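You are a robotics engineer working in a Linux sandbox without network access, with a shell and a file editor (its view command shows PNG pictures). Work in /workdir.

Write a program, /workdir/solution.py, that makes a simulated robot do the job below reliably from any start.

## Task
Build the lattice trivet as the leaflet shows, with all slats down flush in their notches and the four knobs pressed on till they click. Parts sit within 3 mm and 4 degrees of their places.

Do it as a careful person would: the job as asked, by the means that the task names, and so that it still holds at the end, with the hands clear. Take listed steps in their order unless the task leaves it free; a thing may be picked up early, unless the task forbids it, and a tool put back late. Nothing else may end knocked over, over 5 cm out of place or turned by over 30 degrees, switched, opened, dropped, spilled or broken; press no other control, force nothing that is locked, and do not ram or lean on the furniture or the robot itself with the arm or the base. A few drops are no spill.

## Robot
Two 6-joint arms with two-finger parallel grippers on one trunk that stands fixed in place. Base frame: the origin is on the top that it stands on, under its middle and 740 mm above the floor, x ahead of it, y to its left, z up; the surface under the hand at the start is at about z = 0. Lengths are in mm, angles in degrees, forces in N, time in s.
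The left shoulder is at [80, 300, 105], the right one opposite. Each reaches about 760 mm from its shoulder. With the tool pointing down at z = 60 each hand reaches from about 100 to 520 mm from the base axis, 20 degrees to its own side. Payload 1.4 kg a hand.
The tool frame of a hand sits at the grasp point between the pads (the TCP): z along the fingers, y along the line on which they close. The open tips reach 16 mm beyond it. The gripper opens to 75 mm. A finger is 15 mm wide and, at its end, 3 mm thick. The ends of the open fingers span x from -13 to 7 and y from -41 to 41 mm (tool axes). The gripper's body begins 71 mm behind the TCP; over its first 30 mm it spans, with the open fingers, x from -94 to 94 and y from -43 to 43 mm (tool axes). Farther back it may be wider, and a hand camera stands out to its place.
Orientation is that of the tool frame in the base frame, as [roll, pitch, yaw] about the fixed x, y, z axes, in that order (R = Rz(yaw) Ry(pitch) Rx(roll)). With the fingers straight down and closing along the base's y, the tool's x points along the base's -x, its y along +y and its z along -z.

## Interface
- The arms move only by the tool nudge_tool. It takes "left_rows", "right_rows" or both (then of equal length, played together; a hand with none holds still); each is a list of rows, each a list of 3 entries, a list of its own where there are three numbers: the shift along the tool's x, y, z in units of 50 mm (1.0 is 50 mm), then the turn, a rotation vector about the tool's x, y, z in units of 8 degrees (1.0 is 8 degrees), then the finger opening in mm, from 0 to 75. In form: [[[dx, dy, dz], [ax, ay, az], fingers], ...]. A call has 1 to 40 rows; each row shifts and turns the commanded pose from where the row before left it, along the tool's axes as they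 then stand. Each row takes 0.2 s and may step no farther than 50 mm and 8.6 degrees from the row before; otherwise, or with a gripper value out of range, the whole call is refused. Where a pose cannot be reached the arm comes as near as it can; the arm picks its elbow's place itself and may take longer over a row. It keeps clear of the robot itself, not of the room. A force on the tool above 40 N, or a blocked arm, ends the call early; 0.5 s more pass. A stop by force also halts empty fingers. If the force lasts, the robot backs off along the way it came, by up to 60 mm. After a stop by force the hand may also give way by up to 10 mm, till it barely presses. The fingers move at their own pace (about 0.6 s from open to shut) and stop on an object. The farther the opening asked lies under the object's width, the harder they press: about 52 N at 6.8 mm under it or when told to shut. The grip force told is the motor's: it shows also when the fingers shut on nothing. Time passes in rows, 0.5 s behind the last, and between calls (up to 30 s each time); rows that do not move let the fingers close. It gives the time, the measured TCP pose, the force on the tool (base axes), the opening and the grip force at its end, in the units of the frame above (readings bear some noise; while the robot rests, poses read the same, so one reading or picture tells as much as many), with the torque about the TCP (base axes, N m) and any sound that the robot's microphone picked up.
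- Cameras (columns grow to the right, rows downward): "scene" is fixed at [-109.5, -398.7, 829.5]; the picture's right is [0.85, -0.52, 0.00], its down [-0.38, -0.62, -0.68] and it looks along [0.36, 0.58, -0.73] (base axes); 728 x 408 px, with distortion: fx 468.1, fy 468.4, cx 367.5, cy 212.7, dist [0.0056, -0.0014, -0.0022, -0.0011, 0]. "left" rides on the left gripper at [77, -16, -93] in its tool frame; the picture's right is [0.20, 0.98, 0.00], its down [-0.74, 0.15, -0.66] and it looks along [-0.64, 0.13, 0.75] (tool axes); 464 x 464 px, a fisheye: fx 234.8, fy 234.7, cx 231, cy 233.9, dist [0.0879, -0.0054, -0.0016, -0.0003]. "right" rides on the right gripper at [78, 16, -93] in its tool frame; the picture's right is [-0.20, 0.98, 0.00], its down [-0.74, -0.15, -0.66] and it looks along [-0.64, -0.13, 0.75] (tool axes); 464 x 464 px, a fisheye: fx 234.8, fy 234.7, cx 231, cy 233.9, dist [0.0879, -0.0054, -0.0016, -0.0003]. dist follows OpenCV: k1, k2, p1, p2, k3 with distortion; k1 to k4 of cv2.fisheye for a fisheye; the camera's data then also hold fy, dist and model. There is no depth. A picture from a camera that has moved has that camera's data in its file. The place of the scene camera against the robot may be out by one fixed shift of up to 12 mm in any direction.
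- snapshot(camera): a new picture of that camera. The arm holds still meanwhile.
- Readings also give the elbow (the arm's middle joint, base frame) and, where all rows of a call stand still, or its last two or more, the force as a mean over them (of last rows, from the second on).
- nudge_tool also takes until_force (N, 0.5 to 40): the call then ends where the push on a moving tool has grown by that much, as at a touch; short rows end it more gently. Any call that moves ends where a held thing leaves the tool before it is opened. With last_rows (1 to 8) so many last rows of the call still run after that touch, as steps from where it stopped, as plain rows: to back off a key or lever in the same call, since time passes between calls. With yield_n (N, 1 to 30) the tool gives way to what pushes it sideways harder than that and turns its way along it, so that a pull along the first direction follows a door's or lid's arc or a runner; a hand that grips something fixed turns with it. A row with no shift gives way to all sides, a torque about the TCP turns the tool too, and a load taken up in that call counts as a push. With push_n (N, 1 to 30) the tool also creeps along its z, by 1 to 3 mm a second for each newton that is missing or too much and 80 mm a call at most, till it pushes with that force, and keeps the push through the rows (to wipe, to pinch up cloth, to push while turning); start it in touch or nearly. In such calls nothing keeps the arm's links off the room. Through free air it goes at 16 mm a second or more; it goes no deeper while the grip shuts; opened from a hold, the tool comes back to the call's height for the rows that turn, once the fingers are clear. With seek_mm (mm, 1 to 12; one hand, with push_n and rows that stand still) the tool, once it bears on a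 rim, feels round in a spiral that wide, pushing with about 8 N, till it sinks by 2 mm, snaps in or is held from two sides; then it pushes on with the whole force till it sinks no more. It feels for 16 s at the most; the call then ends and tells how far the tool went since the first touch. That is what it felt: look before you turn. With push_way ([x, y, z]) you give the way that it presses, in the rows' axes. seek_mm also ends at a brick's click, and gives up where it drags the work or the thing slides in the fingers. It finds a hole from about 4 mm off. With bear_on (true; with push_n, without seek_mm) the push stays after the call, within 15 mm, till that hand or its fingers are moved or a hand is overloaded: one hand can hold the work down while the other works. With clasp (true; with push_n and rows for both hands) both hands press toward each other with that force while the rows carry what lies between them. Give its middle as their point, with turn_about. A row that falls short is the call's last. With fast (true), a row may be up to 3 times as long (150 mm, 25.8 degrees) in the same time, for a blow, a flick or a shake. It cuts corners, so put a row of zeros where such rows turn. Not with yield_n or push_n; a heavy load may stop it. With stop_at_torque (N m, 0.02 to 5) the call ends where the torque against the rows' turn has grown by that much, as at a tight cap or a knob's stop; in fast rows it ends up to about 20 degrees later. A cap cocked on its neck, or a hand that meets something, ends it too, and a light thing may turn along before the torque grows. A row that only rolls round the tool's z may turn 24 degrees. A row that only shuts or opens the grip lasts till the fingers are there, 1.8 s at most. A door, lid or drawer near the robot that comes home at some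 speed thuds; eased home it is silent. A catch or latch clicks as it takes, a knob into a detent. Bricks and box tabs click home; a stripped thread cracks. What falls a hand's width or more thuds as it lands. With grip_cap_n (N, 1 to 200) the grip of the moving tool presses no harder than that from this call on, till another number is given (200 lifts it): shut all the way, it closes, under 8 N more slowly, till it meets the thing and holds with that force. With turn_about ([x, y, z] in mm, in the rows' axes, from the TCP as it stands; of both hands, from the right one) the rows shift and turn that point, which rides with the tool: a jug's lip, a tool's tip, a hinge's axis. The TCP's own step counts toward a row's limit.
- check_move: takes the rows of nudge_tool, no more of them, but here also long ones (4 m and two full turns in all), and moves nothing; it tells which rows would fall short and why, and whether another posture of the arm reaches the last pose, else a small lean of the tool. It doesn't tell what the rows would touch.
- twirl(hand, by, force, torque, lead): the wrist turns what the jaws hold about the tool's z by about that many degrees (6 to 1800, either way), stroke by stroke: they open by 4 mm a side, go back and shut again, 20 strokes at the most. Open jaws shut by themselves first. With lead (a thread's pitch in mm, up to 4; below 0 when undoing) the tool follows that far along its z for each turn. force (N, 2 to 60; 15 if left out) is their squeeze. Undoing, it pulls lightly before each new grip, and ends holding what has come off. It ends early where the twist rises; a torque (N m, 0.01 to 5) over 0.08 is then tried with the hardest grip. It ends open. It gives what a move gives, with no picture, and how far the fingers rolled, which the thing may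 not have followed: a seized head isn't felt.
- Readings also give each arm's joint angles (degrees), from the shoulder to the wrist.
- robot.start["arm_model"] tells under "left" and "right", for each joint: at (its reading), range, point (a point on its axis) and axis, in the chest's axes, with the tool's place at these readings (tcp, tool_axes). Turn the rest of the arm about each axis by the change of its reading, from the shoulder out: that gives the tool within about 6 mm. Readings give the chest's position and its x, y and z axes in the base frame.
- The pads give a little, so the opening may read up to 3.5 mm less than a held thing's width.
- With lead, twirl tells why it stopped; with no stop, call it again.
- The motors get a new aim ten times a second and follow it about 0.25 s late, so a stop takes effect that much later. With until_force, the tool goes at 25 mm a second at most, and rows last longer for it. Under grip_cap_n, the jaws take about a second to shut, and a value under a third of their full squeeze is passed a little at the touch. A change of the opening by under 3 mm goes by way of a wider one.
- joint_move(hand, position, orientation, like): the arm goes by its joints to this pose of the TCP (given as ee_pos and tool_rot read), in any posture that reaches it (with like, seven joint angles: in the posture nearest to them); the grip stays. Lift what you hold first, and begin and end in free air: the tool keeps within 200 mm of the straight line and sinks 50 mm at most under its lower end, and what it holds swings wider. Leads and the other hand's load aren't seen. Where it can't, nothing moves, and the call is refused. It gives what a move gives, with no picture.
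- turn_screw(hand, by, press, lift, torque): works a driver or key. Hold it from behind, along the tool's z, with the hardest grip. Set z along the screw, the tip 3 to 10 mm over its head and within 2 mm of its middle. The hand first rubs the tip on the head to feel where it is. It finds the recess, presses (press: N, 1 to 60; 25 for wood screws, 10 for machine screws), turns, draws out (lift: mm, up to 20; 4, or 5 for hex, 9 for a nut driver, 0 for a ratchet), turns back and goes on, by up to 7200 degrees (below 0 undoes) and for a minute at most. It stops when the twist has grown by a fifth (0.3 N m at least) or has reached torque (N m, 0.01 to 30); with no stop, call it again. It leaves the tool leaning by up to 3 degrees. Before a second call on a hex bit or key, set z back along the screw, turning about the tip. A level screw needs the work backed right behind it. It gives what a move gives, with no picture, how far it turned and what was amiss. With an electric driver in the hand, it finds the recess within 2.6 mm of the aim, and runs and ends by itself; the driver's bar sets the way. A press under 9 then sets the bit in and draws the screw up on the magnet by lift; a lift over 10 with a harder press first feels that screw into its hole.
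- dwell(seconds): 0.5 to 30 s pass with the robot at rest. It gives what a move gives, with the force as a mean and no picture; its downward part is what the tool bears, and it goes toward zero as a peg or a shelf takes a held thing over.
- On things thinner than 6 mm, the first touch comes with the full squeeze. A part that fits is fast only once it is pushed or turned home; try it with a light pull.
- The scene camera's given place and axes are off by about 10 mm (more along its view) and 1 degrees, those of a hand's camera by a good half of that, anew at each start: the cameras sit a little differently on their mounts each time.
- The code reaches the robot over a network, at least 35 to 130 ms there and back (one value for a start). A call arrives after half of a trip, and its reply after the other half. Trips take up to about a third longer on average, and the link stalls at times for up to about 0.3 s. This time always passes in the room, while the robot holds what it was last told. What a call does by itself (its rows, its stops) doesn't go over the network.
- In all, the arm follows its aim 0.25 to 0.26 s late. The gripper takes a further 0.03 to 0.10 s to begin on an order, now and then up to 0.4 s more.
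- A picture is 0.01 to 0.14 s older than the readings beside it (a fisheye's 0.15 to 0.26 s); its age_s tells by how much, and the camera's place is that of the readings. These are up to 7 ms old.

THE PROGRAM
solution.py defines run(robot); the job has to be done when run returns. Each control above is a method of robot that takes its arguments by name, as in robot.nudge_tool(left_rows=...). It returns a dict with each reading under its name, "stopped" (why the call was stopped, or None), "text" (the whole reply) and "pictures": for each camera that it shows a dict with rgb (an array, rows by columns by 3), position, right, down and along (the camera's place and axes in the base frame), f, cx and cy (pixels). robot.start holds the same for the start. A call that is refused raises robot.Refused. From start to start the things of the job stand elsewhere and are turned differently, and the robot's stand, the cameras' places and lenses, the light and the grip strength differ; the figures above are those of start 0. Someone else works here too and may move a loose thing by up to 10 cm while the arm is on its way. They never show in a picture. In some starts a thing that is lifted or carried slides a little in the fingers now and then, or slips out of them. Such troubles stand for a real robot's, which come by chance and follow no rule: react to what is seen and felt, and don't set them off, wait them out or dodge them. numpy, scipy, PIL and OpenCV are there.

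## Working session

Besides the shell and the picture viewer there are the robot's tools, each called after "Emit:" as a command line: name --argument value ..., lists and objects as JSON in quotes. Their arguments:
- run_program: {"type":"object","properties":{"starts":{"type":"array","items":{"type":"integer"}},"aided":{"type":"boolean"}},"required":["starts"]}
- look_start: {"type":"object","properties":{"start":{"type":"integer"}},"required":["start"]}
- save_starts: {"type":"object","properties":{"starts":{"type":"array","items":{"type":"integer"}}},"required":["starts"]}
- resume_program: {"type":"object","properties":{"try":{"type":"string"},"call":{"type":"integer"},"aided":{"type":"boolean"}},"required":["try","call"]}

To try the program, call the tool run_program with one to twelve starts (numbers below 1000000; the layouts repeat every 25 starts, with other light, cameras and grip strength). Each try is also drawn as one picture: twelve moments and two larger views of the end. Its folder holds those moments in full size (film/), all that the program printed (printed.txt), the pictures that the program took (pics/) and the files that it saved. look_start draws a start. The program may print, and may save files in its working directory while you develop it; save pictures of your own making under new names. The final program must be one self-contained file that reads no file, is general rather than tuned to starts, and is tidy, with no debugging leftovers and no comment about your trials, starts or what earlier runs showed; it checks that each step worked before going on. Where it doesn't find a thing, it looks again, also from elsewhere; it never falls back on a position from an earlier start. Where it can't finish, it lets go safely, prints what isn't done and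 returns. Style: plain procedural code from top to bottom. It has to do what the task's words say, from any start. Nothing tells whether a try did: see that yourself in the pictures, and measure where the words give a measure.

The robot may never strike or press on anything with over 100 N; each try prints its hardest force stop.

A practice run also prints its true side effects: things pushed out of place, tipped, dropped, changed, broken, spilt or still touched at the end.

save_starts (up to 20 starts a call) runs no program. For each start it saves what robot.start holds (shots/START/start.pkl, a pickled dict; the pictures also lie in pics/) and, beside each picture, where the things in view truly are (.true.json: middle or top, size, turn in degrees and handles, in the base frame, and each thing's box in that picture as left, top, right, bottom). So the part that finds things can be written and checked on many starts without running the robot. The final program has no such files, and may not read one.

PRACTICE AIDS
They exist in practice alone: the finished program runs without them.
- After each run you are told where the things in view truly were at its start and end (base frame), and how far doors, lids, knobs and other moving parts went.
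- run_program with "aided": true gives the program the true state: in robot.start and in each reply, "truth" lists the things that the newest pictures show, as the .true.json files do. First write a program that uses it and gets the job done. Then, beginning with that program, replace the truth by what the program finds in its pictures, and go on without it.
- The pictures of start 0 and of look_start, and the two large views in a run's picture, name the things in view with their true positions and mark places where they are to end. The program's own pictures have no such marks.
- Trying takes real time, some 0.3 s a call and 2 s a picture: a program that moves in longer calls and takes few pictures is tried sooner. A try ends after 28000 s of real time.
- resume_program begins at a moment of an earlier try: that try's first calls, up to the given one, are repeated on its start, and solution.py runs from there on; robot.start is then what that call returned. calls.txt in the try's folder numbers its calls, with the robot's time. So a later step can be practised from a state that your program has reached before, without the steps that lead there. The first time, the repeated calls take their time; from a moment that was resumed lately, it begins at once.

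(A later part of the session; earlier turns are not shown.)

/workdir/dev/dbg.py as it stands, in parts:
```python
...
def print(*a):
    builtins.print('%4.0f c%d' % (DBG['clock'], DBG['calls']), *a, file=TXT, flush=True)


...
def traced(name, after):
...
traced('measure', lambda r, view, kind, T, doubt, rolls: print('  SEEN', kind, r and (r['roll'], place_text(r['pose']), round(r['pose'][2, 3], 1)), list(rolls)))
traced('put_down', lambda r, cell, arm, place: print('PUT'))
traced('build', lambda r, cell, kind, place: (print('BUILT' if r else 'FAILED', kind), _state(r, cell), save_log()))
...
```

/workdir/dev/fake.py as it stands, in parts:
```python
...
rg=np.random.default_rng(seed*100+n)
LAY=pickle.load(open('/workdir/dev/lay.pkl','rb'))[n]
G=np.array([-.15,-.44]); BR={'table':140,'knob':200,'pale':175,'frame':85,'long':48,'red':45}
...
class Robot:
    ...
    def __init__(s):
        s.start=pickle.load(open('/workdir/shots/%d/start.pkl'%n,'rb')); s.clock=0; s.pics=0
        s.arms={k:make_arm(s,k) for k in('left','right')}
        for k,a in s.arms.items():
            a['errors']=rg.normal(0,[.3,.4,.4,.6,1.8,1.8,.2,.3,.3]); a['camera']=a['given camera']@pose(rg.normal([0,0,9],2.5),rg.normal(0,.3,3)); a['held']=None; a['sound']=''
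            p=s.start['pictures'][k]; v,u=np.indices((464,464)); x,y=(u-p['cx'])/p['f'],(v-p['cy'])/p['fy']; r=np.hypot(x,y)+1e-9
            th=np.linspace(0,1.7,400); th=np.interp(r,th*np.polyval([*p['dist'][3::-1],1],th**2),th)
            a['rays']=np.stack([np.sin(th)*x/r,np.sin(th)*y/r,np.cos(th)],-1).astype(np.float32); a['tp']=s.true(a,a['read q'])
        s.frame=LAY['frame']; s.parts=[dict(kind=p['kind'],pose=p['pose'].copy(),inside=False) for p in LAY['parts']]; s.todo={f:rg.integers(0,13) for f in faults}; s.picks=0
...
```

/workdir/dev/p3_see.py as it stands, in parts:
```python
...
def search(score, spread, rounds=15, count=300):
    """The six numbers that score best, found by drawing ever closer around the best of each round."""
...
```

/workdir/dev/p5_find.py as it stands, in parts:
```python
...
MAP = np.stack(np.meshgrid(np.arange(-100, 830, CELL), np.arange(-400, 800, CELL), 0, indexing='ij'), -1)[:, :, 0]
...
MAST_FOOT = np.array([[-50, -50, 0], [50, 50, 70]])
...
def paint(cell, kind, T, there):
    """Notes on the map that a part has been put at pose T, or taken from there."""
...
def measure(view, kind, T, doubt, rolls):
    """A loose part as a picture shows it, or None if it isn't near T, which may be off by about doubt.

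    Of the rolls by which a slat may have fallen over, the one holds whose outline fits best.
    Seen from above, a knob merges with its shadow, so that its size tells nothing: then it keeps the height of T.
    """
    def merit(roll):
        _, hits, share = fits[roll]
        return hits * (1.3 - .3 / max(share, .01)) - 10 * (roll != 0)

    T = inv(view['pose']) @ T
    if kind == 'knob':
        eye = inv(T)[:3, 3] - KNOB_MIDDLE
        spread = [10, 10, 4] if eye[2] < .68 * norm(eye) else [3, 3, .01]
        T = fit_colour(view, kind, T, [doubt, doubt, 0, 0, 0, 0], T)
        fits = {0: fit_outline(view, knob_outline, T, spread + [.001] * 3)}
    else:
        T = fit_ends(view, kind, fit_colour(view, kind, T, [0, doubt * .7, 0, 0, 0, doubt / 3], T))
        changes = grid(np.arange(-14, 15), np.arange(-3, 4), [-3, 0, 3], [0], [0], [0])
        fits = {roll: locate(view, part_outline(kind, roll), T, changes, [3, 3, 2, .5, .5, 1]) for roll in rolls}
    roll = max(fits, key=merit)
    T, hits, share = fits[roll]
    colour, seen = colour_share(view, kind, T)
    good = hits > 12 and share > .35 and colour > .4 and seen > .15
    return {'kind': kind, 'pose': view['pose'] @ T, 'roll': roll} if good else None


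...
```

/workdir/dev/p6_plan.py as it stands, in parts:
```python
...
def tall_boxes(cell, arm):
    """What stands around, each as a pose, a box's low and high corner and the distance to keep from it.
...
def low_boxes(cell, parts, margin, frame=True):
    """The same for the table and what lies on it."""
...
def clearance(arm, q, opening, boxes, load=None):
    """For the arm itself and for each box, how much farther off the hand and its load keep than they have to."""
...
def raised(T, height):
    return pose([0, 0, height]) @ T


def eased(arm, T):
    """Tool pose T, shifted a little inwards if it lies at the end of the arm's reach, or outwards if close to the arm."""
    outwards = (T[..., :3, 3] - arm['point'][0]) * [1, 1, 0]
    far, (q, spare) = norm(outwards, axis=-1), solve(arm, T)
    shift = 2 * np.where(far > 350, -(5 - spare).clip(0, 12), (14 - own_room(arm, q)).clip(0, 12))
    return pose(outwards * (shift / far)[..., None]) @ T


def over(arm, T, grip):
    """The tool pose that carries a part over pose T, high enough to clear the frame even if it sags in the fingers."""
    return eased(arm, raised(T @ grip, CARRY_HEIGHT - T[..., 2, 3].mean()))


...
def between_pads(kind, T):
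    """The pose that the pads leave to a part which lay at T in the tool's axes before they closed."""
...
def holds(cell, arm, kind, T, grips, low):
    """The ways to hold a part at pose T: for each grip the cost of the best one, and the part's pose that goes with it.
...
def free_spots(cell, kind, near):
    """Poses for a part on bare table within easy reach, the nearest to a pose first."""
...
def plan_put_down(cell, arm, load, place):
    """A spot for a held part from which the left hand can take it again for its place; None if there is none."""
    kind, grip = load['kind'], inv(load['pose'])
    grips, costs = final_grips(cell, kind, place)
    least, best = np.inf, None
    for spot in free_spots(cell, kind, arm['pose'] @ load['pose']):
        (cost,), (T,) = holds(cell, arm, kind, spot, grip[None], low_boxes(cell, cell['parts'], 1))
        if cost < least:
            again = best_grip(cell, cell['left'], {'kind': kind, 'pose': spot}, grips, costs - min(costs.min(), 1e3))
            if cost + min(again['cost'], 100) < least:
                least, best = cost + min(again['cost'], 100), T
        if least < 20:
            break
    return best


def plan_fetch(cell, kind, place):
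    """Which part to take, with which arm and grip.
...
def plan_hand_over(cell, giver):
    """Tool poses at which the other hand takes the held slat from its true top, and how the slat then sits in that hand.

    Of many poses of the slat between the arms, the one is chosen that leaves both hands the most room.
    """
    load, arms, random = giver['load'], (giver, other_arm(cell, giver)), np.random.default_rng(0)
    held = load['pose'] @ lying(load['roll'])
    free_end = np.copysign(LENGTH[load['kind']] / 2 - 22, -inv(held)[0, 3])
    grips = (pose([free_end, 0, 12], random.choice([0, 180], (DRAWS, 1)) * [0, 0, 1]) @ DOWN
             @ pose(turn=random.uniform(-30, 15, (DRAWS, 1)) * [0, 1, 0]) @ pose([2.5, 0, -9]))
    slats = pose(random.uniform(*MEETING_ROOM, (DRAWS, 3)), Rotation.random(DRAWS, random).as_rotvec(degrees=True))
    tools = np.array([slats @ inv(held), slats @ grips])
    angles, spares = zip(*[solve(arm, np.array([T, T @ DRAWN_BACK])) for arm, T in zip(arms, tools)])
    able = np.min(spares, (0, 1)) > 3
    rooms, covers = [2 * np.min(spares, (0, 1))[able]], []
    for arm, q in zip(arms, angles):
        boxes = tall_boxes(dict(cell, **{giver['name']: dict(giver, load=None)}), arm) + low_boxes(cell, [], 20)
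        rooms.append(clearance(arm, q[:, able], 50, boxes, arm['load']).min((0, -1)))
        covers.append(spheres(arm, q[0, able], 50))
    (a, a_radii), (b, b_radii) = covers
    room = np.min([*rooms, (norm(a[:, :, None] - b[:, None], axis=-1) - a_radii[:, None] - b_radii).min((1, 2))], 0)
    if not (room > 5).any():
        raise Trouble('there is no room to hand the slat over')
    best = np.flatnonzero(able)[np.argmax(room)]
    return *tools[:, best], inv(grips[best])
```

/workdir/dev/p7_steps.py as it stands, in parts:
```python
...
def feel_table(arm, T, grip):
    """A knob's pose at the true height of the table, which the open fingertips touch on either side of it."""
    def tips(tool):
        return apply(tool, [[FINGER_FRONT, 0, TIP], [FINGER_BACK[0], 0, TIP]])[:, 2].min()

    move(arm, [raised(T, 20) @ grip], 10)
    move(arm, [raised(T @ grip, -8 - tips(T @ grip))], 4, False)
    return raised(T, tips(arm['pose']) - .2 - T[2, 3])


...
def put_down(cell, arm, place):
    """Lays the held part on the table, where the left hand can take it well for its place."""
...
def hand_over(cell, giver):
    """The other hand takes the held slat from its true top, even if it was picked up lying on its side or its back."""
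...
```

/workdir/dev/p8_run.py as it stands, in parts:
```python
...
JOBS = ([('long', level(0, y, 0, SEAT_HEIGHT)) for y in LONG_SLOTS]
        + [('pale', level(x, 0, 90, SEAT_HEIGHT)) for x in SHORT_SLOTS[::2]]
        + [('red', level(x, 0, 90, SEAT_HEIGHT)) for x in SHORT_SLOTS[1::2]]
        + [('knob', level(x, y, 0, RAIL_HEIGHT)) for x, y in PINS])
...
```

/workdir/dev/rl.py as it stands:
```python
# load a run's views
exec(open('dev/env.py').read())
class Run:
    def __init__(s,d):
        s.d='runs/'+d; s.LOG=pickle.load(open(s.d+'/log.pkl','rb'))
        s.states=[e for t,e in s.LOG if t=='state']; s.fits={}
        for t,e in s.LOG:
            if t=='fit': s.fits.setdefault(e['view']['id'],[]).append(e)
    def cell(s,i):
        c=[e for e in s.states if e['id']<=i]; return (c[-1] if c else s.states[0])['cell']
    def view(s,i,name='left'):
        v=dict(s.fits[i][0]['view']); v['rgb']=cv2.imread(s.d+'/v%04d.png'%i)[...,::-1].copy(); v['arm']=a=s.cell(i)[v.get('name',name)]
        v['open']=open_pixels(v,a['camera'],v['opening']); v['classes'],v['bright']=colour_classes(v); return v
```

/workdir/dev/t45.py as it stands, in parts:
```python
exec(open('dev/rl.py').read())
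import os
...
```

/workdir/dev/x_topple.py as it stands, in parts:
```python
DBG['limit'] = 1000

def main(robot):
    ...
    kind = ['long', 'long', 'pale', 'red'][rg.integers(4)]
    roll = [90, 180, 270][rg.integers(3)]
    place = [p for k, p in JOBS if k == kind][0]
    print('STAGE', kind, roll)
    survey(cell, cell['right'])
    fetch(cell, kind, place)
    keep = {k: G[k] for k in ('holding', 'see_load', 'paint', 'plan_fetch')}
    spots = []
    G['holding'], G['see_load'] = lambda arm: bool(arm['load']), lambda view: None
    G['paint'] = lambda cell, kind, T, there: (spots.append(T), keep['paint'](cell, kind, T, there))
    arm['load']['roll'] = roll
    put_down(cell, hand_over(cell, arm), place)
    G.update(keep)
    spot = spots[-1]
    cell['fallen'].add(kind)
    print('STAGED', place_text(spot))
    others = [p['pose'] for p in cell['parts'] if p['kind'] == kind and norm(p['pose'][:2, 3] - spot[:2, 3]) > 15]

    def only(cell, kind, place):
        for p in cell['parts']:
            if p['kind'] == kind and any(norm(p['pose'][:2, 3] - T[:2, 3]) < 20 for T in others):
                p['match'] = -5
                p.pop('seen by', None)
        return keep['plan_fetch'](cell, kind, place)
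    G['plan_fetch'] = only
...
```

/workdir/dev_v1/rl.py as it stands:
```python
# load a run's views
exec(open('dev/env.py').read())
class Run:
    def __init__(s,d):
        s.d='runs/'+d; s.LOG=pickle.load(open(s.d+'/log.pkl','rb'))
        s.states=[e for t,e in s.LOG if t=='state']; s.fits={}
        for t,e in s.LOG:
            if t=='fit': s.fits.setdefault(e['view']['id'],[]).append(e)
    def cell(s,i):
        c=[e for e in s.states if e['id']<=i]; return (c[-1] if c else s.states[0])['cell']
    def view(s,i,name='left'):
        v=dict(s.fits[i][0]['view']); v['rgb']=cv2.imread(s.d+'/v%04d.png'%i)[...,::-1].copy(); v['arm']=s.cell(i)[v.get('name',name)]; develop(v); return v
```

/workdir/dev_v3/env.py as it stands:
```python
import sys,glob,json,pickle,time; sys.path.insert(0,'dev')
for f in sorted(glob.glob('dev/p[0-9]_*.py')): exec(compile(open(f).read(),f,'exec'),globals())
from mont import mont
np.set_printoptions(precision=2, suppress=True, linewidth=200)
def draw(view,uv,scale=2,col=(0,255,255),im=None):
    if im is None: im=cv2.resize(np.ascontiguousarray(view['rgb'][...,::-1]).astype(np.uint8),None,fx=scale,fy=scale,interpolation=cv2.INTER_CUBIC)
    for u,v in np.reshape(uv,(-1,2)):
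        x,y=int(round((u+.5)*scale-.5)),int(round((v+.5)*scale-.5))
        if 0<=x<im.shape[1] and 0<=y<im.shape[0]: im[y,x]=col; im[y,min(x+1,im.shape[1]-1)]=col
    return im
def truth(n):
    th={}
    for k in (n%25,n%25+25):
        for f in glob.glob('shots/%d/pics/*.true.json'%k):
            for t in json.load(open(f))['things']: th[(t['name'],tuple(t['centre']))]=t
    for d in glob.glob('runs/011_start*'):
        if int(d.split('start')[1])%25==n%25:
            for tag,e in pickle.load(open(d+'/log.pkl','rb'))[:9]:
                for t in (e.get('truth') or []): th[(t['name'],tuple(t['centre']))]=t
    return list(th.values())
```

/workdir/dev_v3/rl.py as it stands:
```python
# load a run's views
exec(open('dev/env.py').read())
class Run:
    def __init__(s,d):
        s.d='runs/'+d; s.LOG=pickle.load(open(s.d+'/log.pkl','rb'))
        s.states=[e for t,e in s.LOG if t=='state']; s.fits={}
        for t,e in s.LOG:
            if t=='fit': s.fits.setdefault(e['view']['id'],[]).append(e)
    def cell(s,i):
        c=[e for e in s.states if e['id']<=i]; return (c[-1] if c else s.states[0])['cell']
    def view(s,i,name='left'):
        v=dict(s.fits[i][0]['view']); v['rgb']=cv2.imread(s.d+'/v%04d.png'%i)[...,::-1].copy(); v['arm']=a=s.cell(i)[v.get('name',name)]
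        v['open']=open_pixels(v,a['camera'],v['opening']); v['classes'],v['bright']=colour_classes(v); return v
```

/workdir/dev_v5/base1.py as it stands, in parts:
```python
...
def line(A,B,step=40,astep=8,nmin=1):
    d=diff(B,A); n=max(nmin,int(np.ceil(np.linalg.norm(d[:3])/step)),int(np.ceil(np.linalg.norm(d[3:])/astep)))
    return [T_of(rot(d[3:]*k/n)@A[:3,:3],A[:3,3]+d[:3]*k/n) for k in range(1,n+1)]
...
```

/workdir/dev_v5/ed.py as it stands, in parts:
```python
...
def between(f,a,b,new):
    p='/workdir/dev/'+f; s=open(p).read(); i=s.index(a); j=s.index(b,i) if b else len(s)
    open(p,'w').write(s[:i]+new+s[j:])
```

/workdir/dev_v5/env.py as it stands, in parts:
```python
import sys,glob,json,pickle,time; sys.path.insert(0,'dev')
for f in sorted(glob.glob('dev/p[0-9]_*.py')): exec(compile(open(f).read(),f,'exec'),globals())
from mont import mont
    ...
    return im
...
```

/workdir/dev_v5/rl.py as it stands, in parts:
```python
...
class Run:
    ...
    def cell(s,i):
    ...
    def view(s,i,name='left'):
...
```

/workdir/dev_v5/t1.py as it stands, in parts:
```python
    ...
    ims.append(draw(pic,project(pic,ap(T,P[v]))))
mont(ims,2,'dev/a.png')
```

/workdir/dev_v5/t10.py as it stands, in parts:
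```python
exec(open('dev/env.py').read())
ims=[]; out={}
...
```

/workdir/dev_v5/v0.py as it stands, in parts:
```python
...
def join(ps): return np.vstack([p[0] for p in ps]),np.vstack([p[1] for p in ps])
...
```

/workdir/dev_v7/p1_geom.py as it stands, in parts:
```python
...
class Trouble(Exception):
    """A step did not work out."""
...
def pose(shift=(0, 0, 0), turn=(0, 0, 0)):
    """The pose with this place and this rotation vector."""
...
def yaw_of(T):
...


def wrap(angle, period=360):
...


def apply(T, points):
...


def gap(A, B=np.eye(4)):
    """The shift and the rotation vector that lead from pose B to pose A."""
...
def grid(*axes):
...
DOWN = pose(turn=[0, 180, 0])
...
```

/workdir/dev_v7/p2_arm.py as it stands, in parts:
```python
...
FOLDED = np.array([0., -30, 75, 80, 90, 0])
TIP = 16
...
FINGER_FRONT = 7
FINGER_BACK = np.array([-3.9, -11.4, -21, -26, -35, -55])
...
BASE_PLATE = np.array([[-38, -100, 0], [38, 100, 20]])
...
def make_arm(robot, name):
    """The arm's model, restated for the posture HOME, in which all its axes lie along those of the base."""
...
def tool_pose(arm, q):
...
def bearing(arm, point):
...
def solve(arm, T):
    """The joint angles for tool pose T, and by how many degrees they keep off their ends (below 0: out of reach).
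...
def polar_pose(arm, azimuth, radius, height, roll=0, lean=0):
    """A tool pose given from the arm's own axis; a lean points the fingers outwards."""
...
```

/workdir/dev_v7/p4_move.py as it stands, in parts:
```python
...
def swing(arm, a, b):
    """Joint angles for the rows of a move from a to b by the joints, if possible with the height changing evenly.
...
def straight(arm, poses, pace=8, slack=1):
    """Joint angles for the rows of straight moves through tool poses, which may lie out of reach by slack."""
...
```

```bash
cd /workdir; export OMP_NUM_THREADS=1 OPENBLAS_NUM_THREADS=1; python3 - <<'E'
exec(open('dev/rl.py').read())
R=Run('023_start231')
ims=[]
for i in (92,95):
    v=R.view(i); c=v['classes']
    col=(c@np.array([[60, 90, 60], [255, 255, 255], [0, 255, 255], [0, 128, 255], [255, 0, 0], [0, 0, 255]], np.float32)).astype(np.uint8)
    ims.append(np.vstack([v['rgb'][...,::-1],col]))
cv2.imwrite('dev/a.png',np.hstack(ims))
for t,e in R.LOG:
    if t=='truth':
        f=[x['centre'] for x in e['things'] if 'frame' in x['name']]
        if f and (not 'last' in globals() or norm(np.subtract(f[0],last))>1): print(e['id'],f[0]); last=f[0]
E
```

```text
7 [289.0, 221.0, 18.0]
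95 [295.0, 258.0, 18.0]
```

View /workdir/dev/a.png

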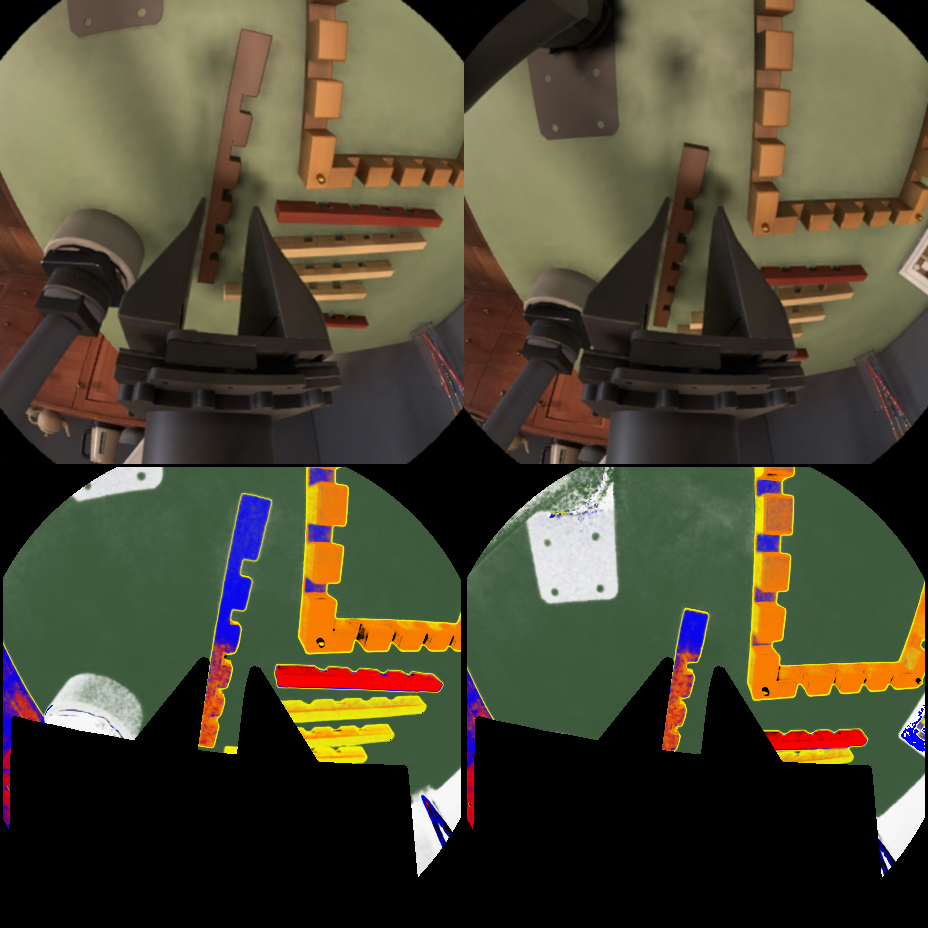

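```bash
cd /workdir; python3 - <<'E'
import glob,re,collections,numpy as np
rows=[]
for f in sorted(glob.glob('runs/02[0-3]_*/log.txt')+glob.glob('runs/019_*/log.txt')):
    L=open(f).read().split('\n')
    for i,l in enumerate(L):
        m=re.search(r'colour (\w+) ([\d.]+) seen ([\d.]+)',l)
        if m and 'PLACED' not in L[i+1]:
            fits=[]
            for j in range(i-1,i-9,-1):
                k=re.search(r'fit v(\d+) n(\d+) hits (\d+) share ([\d.]+)',L[j])
                if not k or int(k[2])>1200: break
                fits.append((int(k[3]),float(k[4]),int(k[1])))
            if fits: rows.append((m[1],float(m[2]),float(m[3]),*max(fits),f[5:-8]))
for kind in ('long','pale','red','knob'):
    r=[x for x in rows if x[0]==kind]
    print(kind,len(r),'colour pct',np.percentile([x[1] for x in r],[1,3,10,50]))
    for x in r:
        if x[1]<.55 and x[4]>.33: print('   ',x[1:])
E
```

```text
long 411 colour pct [0.14 0.6  0.73 0.81]
    (0.14, 0.33, 35, 0.34, 577, '021_start121')
    (0.14, 0.33, 56, 0.54, 577, '021_start121')
    (0.45, 1.0, 279, 0.83, 92, '023_start231')
    (0.36, 0.6, 158, 0.8, 95, '023_start231')
    (0.36, 0.6, 166, 0.83, 95, '023_start231')
    (0.45, 0.83, 209, 0.69, 98, '023_start231')
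pale 172 colour pct [0.7671 0.78   0.8    0.84  ]
red 139 colour pct [0.6014 0.7256 0.83   0.94  ]
    (0.54, 0.94, 218, 0.68, 332, '021_start101')
knob 221 colour pct [0.36  0.522 0.66  0.88 ]
    (0.48, 1.0, 34, 0.47, 448, '020_start41')
    (0.43, 1.0, 45, 0.62, 452, '020_start41')
    (0.51, 1.0, 43, 0.6, 456, '021_start100')
    (0.35, 1.0, 52, 0.72, 460, '021_start100')
    (0.53, 1.0, 54, 0.75, 323, '021_start122')
    (0.4, 1.0, 65, 0.9, 327, '021_start122')
```

```bash
cd /workdir; export OMP_NUM_THREADS=1 OPENBLAS_NUM_THREADS=1; python3 - <<'E'
import sys; sys.path.insert(0,'/workdir/dev'); from ed import *
sub('p5_find.py',("colour > .4 and seen","colour > np.clip(1 - share, .25, .4) and seen"))
E
cat > /tmp/t60.py <<'E'
# kinematic dry run of pick -> hand over -> put down
exec(open('dev/env.py').read())
import traceback
LAY=pickle.load(open('dev/lay.pkl','rb')); rg=np.random.default_rng(int(sys.argv[1]))
def follow(arm,path,free=True):
    arm['goal']=arm['q']=np.array(path)[-1]; arm['pose']=tool_pose(arm,arm['q']); TR.append(arm['name'][0]+str(len(path)))
def set_fingers(arm,o): arm['opening']=o; arm['width']=max(o,11)
in_reach=lambda *a:True
holding=lambda arm:bool(arm['load'])
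look=lambda cell,arm:None
snapshot=lambda arm:None
see_load=lambda view:None
see_offered=lambda *a:a[-1]
list_parts=lambda cell:None
def fresh(n,kind):
    class R: start=pickle.load(open('shots/%d/start.pkl'%n,'rb'))
    L=LAY[n]; cell={'left':make_arm(R,'left'),'right':make_arm(R,'right'),'frame':L['frame'],'leaflet':L['leaflet'],'built':[],'duds':[],'fallen':set(),
      'map':np.zeros(MAP.shape[:2]+(6,),np.float32),'weight':np.zeros(MAP.shape[:2]+(1,))}
    order=['long','pale','red','knob']
    cell['parts']=[dict(p,roll=0,match=1) for p in L['parts'] if order.index(p['kind'])>=order.index(kind)]
    behind=apply(inv(cell['leaflet']),MAP)
    cell['map'][...,0]=~((behind[...,0]>0)&(abs(behind[...,1])<215))&(MAP[...,0]<720)
    for b in (MAST_FOOT,BASE_PLATE+[60,300,0],BASE_PLATE+[60,-300,0]): cell['map'][(MAP[...,:2]>b[0,:2]-6).all(-1)&(MAP[...,:2]<b[1,:2]+6).all(-1)]=0
    for p in cell['parts']: paint(cell,p['kind'],p['pose'],True)
    for a in('left','right'): follow(cell[a],[FOLDED])
    return cell
bad=0
for k in range(int(sys.argv[2])):
    TR=[]; n=rg.integers(25); kind=rg.choice(['long','long','pale','red']); roll=rg.choice([90,270,180],p=[.4,.4,.2]); cell=fresh(n,kind); t=time.time()
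    place=[p for kk,p in JOBS if kk==kind][0]
    mine=[p for p in cell['parts'] if p['kind']==kind]; part=mine[rg.integers(len(mine))]
    cell['parts']=[p for p in cell['parts'] if p['kind']!=kind]+[part]
    for p in mine:
        if p is not part: paint(cell,kind,p['pose'],False)
    part['roll']=roll; stage='plan'
    try:
        plan=plan_fetch(cell,kind,place); part['seen by']=plan['arm']['name']; plan=plan_fetch(cell,kind,place); arm=plan['arm']
        follow(arm,[solve(arm,over(arm,plan['pose'],plan['grip']))[0]]); set_fingers(arm,0)
        arm['load']=dict(part,pose=between_pads(kind,inv(plan['grip']))); cell['parts']=[p for p in cell['parts'] if p is not part]; paint(cell,kind,part['pose'],False)
        TR=[]; put_down(cell,hand_over(cell,arm),place); res='ok'
    except Trouble as e:
        tb=traceback.extract_tb(e.__traceback__); res=str(e)+' @ '+' > '.join('%s'%f.name for f in tb[1:])+' : '+tb[-2].line[:50]; bad+=1
    if res!='ok' or len(sys.argv)>3: print(n,kind,roll,arm['name'],plan['grip'][0,3].round(),' '.join(TR),res,'%.0fs'%(time.time()-t))
print('bad',bad)
E
python3 /tmp/t60.py 0 25 & python3 /tmp/t60.py 1 25 > /tmp/o2; wait; cat /tmp/o2
```

```text
21 long 180 left 98.0  there is no free way @ hand_over > travel : travel(cell, giver, gives) 2s
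19 long 180 left -103.0 l34 r22 r10 l7 l33 r19 l7 l6 there is no free way @ put_down > hand_over > travel : travel(cell, taker, takes @ DRAWN_BACK, takes) 4s
22 long 90 left -104.0 l32 r13 r10 l7 l15 r12 l19 l10 r7 r18 there is no free way @ put_down > put_down > travel : travel(cell, arm, over(arm, T, grip), T @ grip) 5s
15 long 180 left 98.0  there is no free way @ hand_over > travel : travel(cell, giver, gives) 2s
bad 4
11 pale 180 left 77.0 l30 r20 r10 l7 there is no free way @ hand_over > fold > travel : travel(cell, arm, tool_pose(arm, FOLDED)) 2s
21 long 180 left -102.0 l24 r22 r10 l7 there is no free way @ hand_over > fold > travel : travel(cell, arm, tool_pose(arm, FOLDED)) 1s
12 long 180 left -103.0 l35 r22 r10 l7 l33 r19 l7 l6 there is no free way @ put_down > hand_over > travel : travel(cell, taker, takes @ DRAWN_BACK, takes) 4s
2 pale 270 left 77.0 l24 r15 r10 l7 there is no free way @ hand_over > fold > travel : travel(cell, arm, tool_pose(arm, FOLDED)) 2s
11 pale 180 left 77.0 l30 r20 r10 l7 there is no free way @ hand_over > fold > travel : travel(cell, arm, tool_pose(arm, FOLDED)) 2s
18 long 180 left 98.0  there is no free way @ hand_over > travel : travel(cell, giver, gives) 1s
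1 pale 270 left 78.0 l24 r15 r10 l7 there is no free way @ hand_over > fold > travel : travel(cell, arm, tool_pose(arm, FOLDED)) 2s
11 long 180 left -103.0 l41 r22 r10 l7 l36 r19 l7 l6 there is no free way @ put_down > hand_over > travel : travel(cell, taker, takes @ DRAWN_BACK, takes) 4s
bad 8
```

```bash
cd /workdir; export OMP_NUM_THREADS=1 OPENBLAS_NUM_THREADS=1; python3 - <<'E'
import sys; sys.path.insert(0,'/workdir/dev'); from ed import *
between('p6_plan.py','def travel(','# ---------------------------------------------------------------- choosing','''def detours(arm, ends):
    """Postures by way of which a move may go: first some nearer to the arm's base, then some that are drawn by lot."""
    vias = []
    for end in tool_pose(arm, ends):
        azimuth = bearing(arm, end[:3, 3])
        roll = wrap(yaw_of(end) + 180 - azimuth)
        heights = [end[2, 3] + 20 * bool(arm['load']), 125]
        vias += list(grid([azimuth, azimuth - 20, azimuth + 20], [215, 285], heights, [roll, roll / 2]))
    yield polar_pose(arm, *np.transpose(vias))
    yield tool_pose(arm, np.random.default_rng(0).normal(np.linspace(*ends, 80), [12, 20, 25, 25, 25, 30]))


def travel(cell, arm, T, then=None):
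    """Takes the tool to pose T on the shortest free way. then must be in reach from there."""
    arm['sent to'], tall = [T], tall_boxes(cell, arm)
    boxes = tall + low_boxes(cell, cell['parts'], 8)
    stops, opening = np.array([arm['goal'], solve(arm, T)[0]]), max(arm['width'], arm['opening'])
    wanted = np.r_[20, [12] * len(tall), [0] * (len(boxes) - len(tall))]
    least = np.minimum(wanted, clearance(arm, stops, opening, boxes, arm['load']).min(0) - 2)

    def clear(q):
        return (clearance(arm, q, opening, boxes, arm['load']) >= least).all(-1)

    @cache
    def leg(a, b):
        path = swing(arm, stops[a], stops[b])
        return path if clear(path).all() else None

    for vias in detours(arm, stops):
        q, spare = solve(arm, vias)
        stops = np.vstack([stops, q[(spare > 2) & clear(q)]])
        lengths = 25 + abs(stops[:, None] - stops).max(-1)
        ways = [(0, *between, 1) for count in range(3) for between in permutations(range(2, len(stops)), count)]
        ways.sort(key=lambda way: lengths[way[:-1], way[1:]].sum())
        free = (way for way in ways if all(leg(*step) is not None for step in sorted(pairwise(way), key=min)))
        for way in islice(free, 8):
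            path = np.vstack([leg(a, b) for a, b in pairwise(way)])
            if in_reach(arm, path if then is None else np.vstack([path, straight(arm, [T, then])])):
                return follow(arm, path)
    raise Trouble('there is no free way')


''')
E
python3 /tmp/t60.py 0 50 & python3 /tmp/t60.py 1 50 > /tmp/o2; wait; cat /tmp/o2
```

```text
bad 0
bad 0
```

```bash
cd /workdir; for s in 022_start203 023_start227 023_start229 023_start245 023_start248; do echo == $s; awk '/STAGED/{f=1} f' runs/$s/log.txt | grep -A5 "HANDED to left\|HANDED to right" | grep "HANDED\|fit v" | cut -c1-110 | head -8; done; grep -B8 "did not get hold" runs/023_start248/log.txt | head -9 | cut -c1-140; grep -n "" runs/023_start248/calls.txt | sed -n 105,109p | cut -c1-200
```

```text
== 022_start203
 194 c90 HANDED to right 11.4
 199 c93       fit v93 n372 hits 25 share 0.43 [ 0.15 -0.79 -1.83  0.1   0.48 -0.27]
 199 c93       fit v93 n372 hits 60 share 0.94 [ 0.24 -0.03  0.16  0.01 -0.22 -0.23]
== 023_start227
 247 c121 HANDED to right 10.8
 272 c131 HANDED to left 11.1
 278 c134       fit v134 n473 hits 36 share 0.51 [ 0.9  -1.07 -4.26  0.15  0.55 -0.38]
 278 c134       fit v134 n473 hits 46 share 0.67 [ 0.37  0.24  0.71 -0.04 -0.54  0.27]
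== 023_start229
 250 c120 HANDED to right 11.3
 275 c130 HANDED to left 11.6
 281 c133       fit v133 n476 hits 47 share 0.73 [ 0.03  0.13 -0.13 -0.05 -1.18  0.27]
 281 c133       fit v133 n476 hits 52 share 0.83 [-0.7   0.22  0.83 -0.06 -0.11  0.05]
== 023_start245
 231 c109 HANDED to right 10.9
 256 c119 HANDED to left 11.3
 264 c122       fit v122 n473 hits 18 share 0.39 [ 0.26 -0.29 -1.08  0.03 -0.83  0.37]
 264 c122       fit v122 n473 hits 45 share 0.87 [ 0.24  0.26  0.69 -0.04 -0.27  0.21]
== 023_start248
 304 c140 HANDED to right 11.5
 331 c150 HANDED to left 11.8
 338 c153       fit v153 n372 hits 43 share 0.72 [ 1.12 -0.71 -1.31  0.05  0.78  0.18]
 338 c153       fit v153 n372 hits 55 share 0.89 [-0.44 -0.02  0.02 -0.02  0.19  0.04]
 207 c101   HANGS [-82.66  -0.02  21.72   0.01  -4.36   0.06]
 207 c101 TAKEN red 11.3 [ 0.39 -0.07  1.17  0.01  0.36  0.06]
 207 c101 MEET [286.05 -56.1  216.17] [-0.05 -1.    0.07] [145.19 -79.27 290.67] [ 0.1   0.99 -0.1 ]
 214 c103    move 19 z216 miss [-1.6  -0.77 -0.04  0.3   0.32 -0.18] F [0.8, 0.2, -0.2] w 11.3
 220 c105    move 23 z297 miss [ 0.81  0.04 -0.42  0.11 -0.24 -0.24] F [-0.6, -0.4, -0.9] w 50.2
 223 c106    move 10 z291 miss [-2.6  -2.7  -3.18 -0.81  0.7   0.26] F [-0.6, -1.9, 0.1] w 50.3
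 229 c109    move 7 z297 miss [ 0.64  1.02 -3.28 -0.07  0.81  0.56] F [1.0, -1.5, 0.8] w 50.6
 235 c111    move 23 z375 miss [ 2.83  0.78 -0.4  -0.19 -0.01  0.23] F [0.2, -0.8, 0.2] w 50.6
 235 c111 hand_over TROUBLE the other hand did not get hold of the slat
105:105 219.9 s nudge_tool
106:106 223.2 s nudge_tool
107:107 224.8 s nudge_tool
108:108 226.4 s nudge_tool
109:109 229.2 s nudge_tool
```

```bash
cd /workdir; export OMP_NUM_THREADS=1 OPENBLAS_NUM_THREADS=1; python3 - <<'E'
import sys; sys.path.insert(0,'/workdir/dev'); from ed import *
sub('p6_plan.py',("pose([free_end, 0, 12]","pose([free_end, 0, 7]"),
("""    least, best = np.inf, None
    for spot in free_spots(cell, kind, arm['pose'] @ load['pose']):
        (cost,), (T,) = holds(cell, arm, kind, spot, grip[None], low_boxes(cell, cell['parts'], 1))
""","""    least, best, jutting = np.inf, None, max(0, -tips_height(grip))
    for spot in free_spots(cell, kind, arm['pose'] @ load['pose']):
        (cost,), (T,) = holds(cell, arm, kind, raised(spot, jutting), grip[None], low_boxes(cell, cell['parts'], 1))
"""),
("def eased(arm, T):","""def tips_height(T):
    return apply(T, [[FINGER_FRONT, 0, TIP], [FINGER_BACK[0], 0, TIP]])[:, 2].min()


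def eased(arm, T):"""))
sub('p7_steps.py',("""    def tips(tool):
        return apply(tool, [[FINGER_FRONT, 0, TIP], [FINGER_BACK[0], 0, TIP]])[:, 2].min()

""",""),("-8 - tips(T @ grip)","-8 - tips_height(T @ grip)"),("tips(arm['pose'])","tips_height(arm['pose'])"))
sub('dbg.py',("traced('put_down'","traced('set_fingers', lambda r, arm, opening: print('   fingers', arm['name'], arm['width']))\ntraced('see_load', lambda r, view: print('   LOAD', gap(inv(view['arm']['load']['pose']), DOWN)))\ntraced('put_down'"))
sub('x_topple.py',("lambda arm: bool(arm['load'])","lambda arm: bool(arm['load']) and 5 < arm['width'] < 23"),
("    arm['load']['roll'] = roll\n","    arm['load']['roll'] = roll\n    arm['load']['pose'] = arm['load']['pose'] @ pose([0, 0, 4 * (roll != 180)])\n"),
("""                p['match'] = -5
                p.pop('seen by', None)
""","""                p['match'] = -5
"""),("DBG['limit'] = 1000","DBG['limit'] = 700"))
E
grep -n "tips" dev/p*.py | cut -c1-140; python3 /tmp/t60.py 2 20 & python3 /tmp/t60.py 3 20 > /tmp/o2; wait; cat /tmp/o2; python3 dev/build.py x_topple.py
```

```text
dev/p6_plan.py:141:def tips_height(T):
dev/p6_plan.py:238:    least, best, jutting = np.inf, None, max(0, -tips_height(grip))
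dev/p7_steps.py:137:    """Straight up, till the fingertips or the load are at the carrying height."""
dev/p7_steps.py:152:    """A knob's pose at the true height of the table, which the open fingertips touch on either side of it."""
dev/p7_steps.py:154:    move(arm, [raised(T @ grip, -8 - tips_height(T @ grip))], 4, False)
dev/p7_steps.py:155:    return raised(T, tips_height(arm['pose']) - .2 - T[2, 3])
bad 0
bad 0
```

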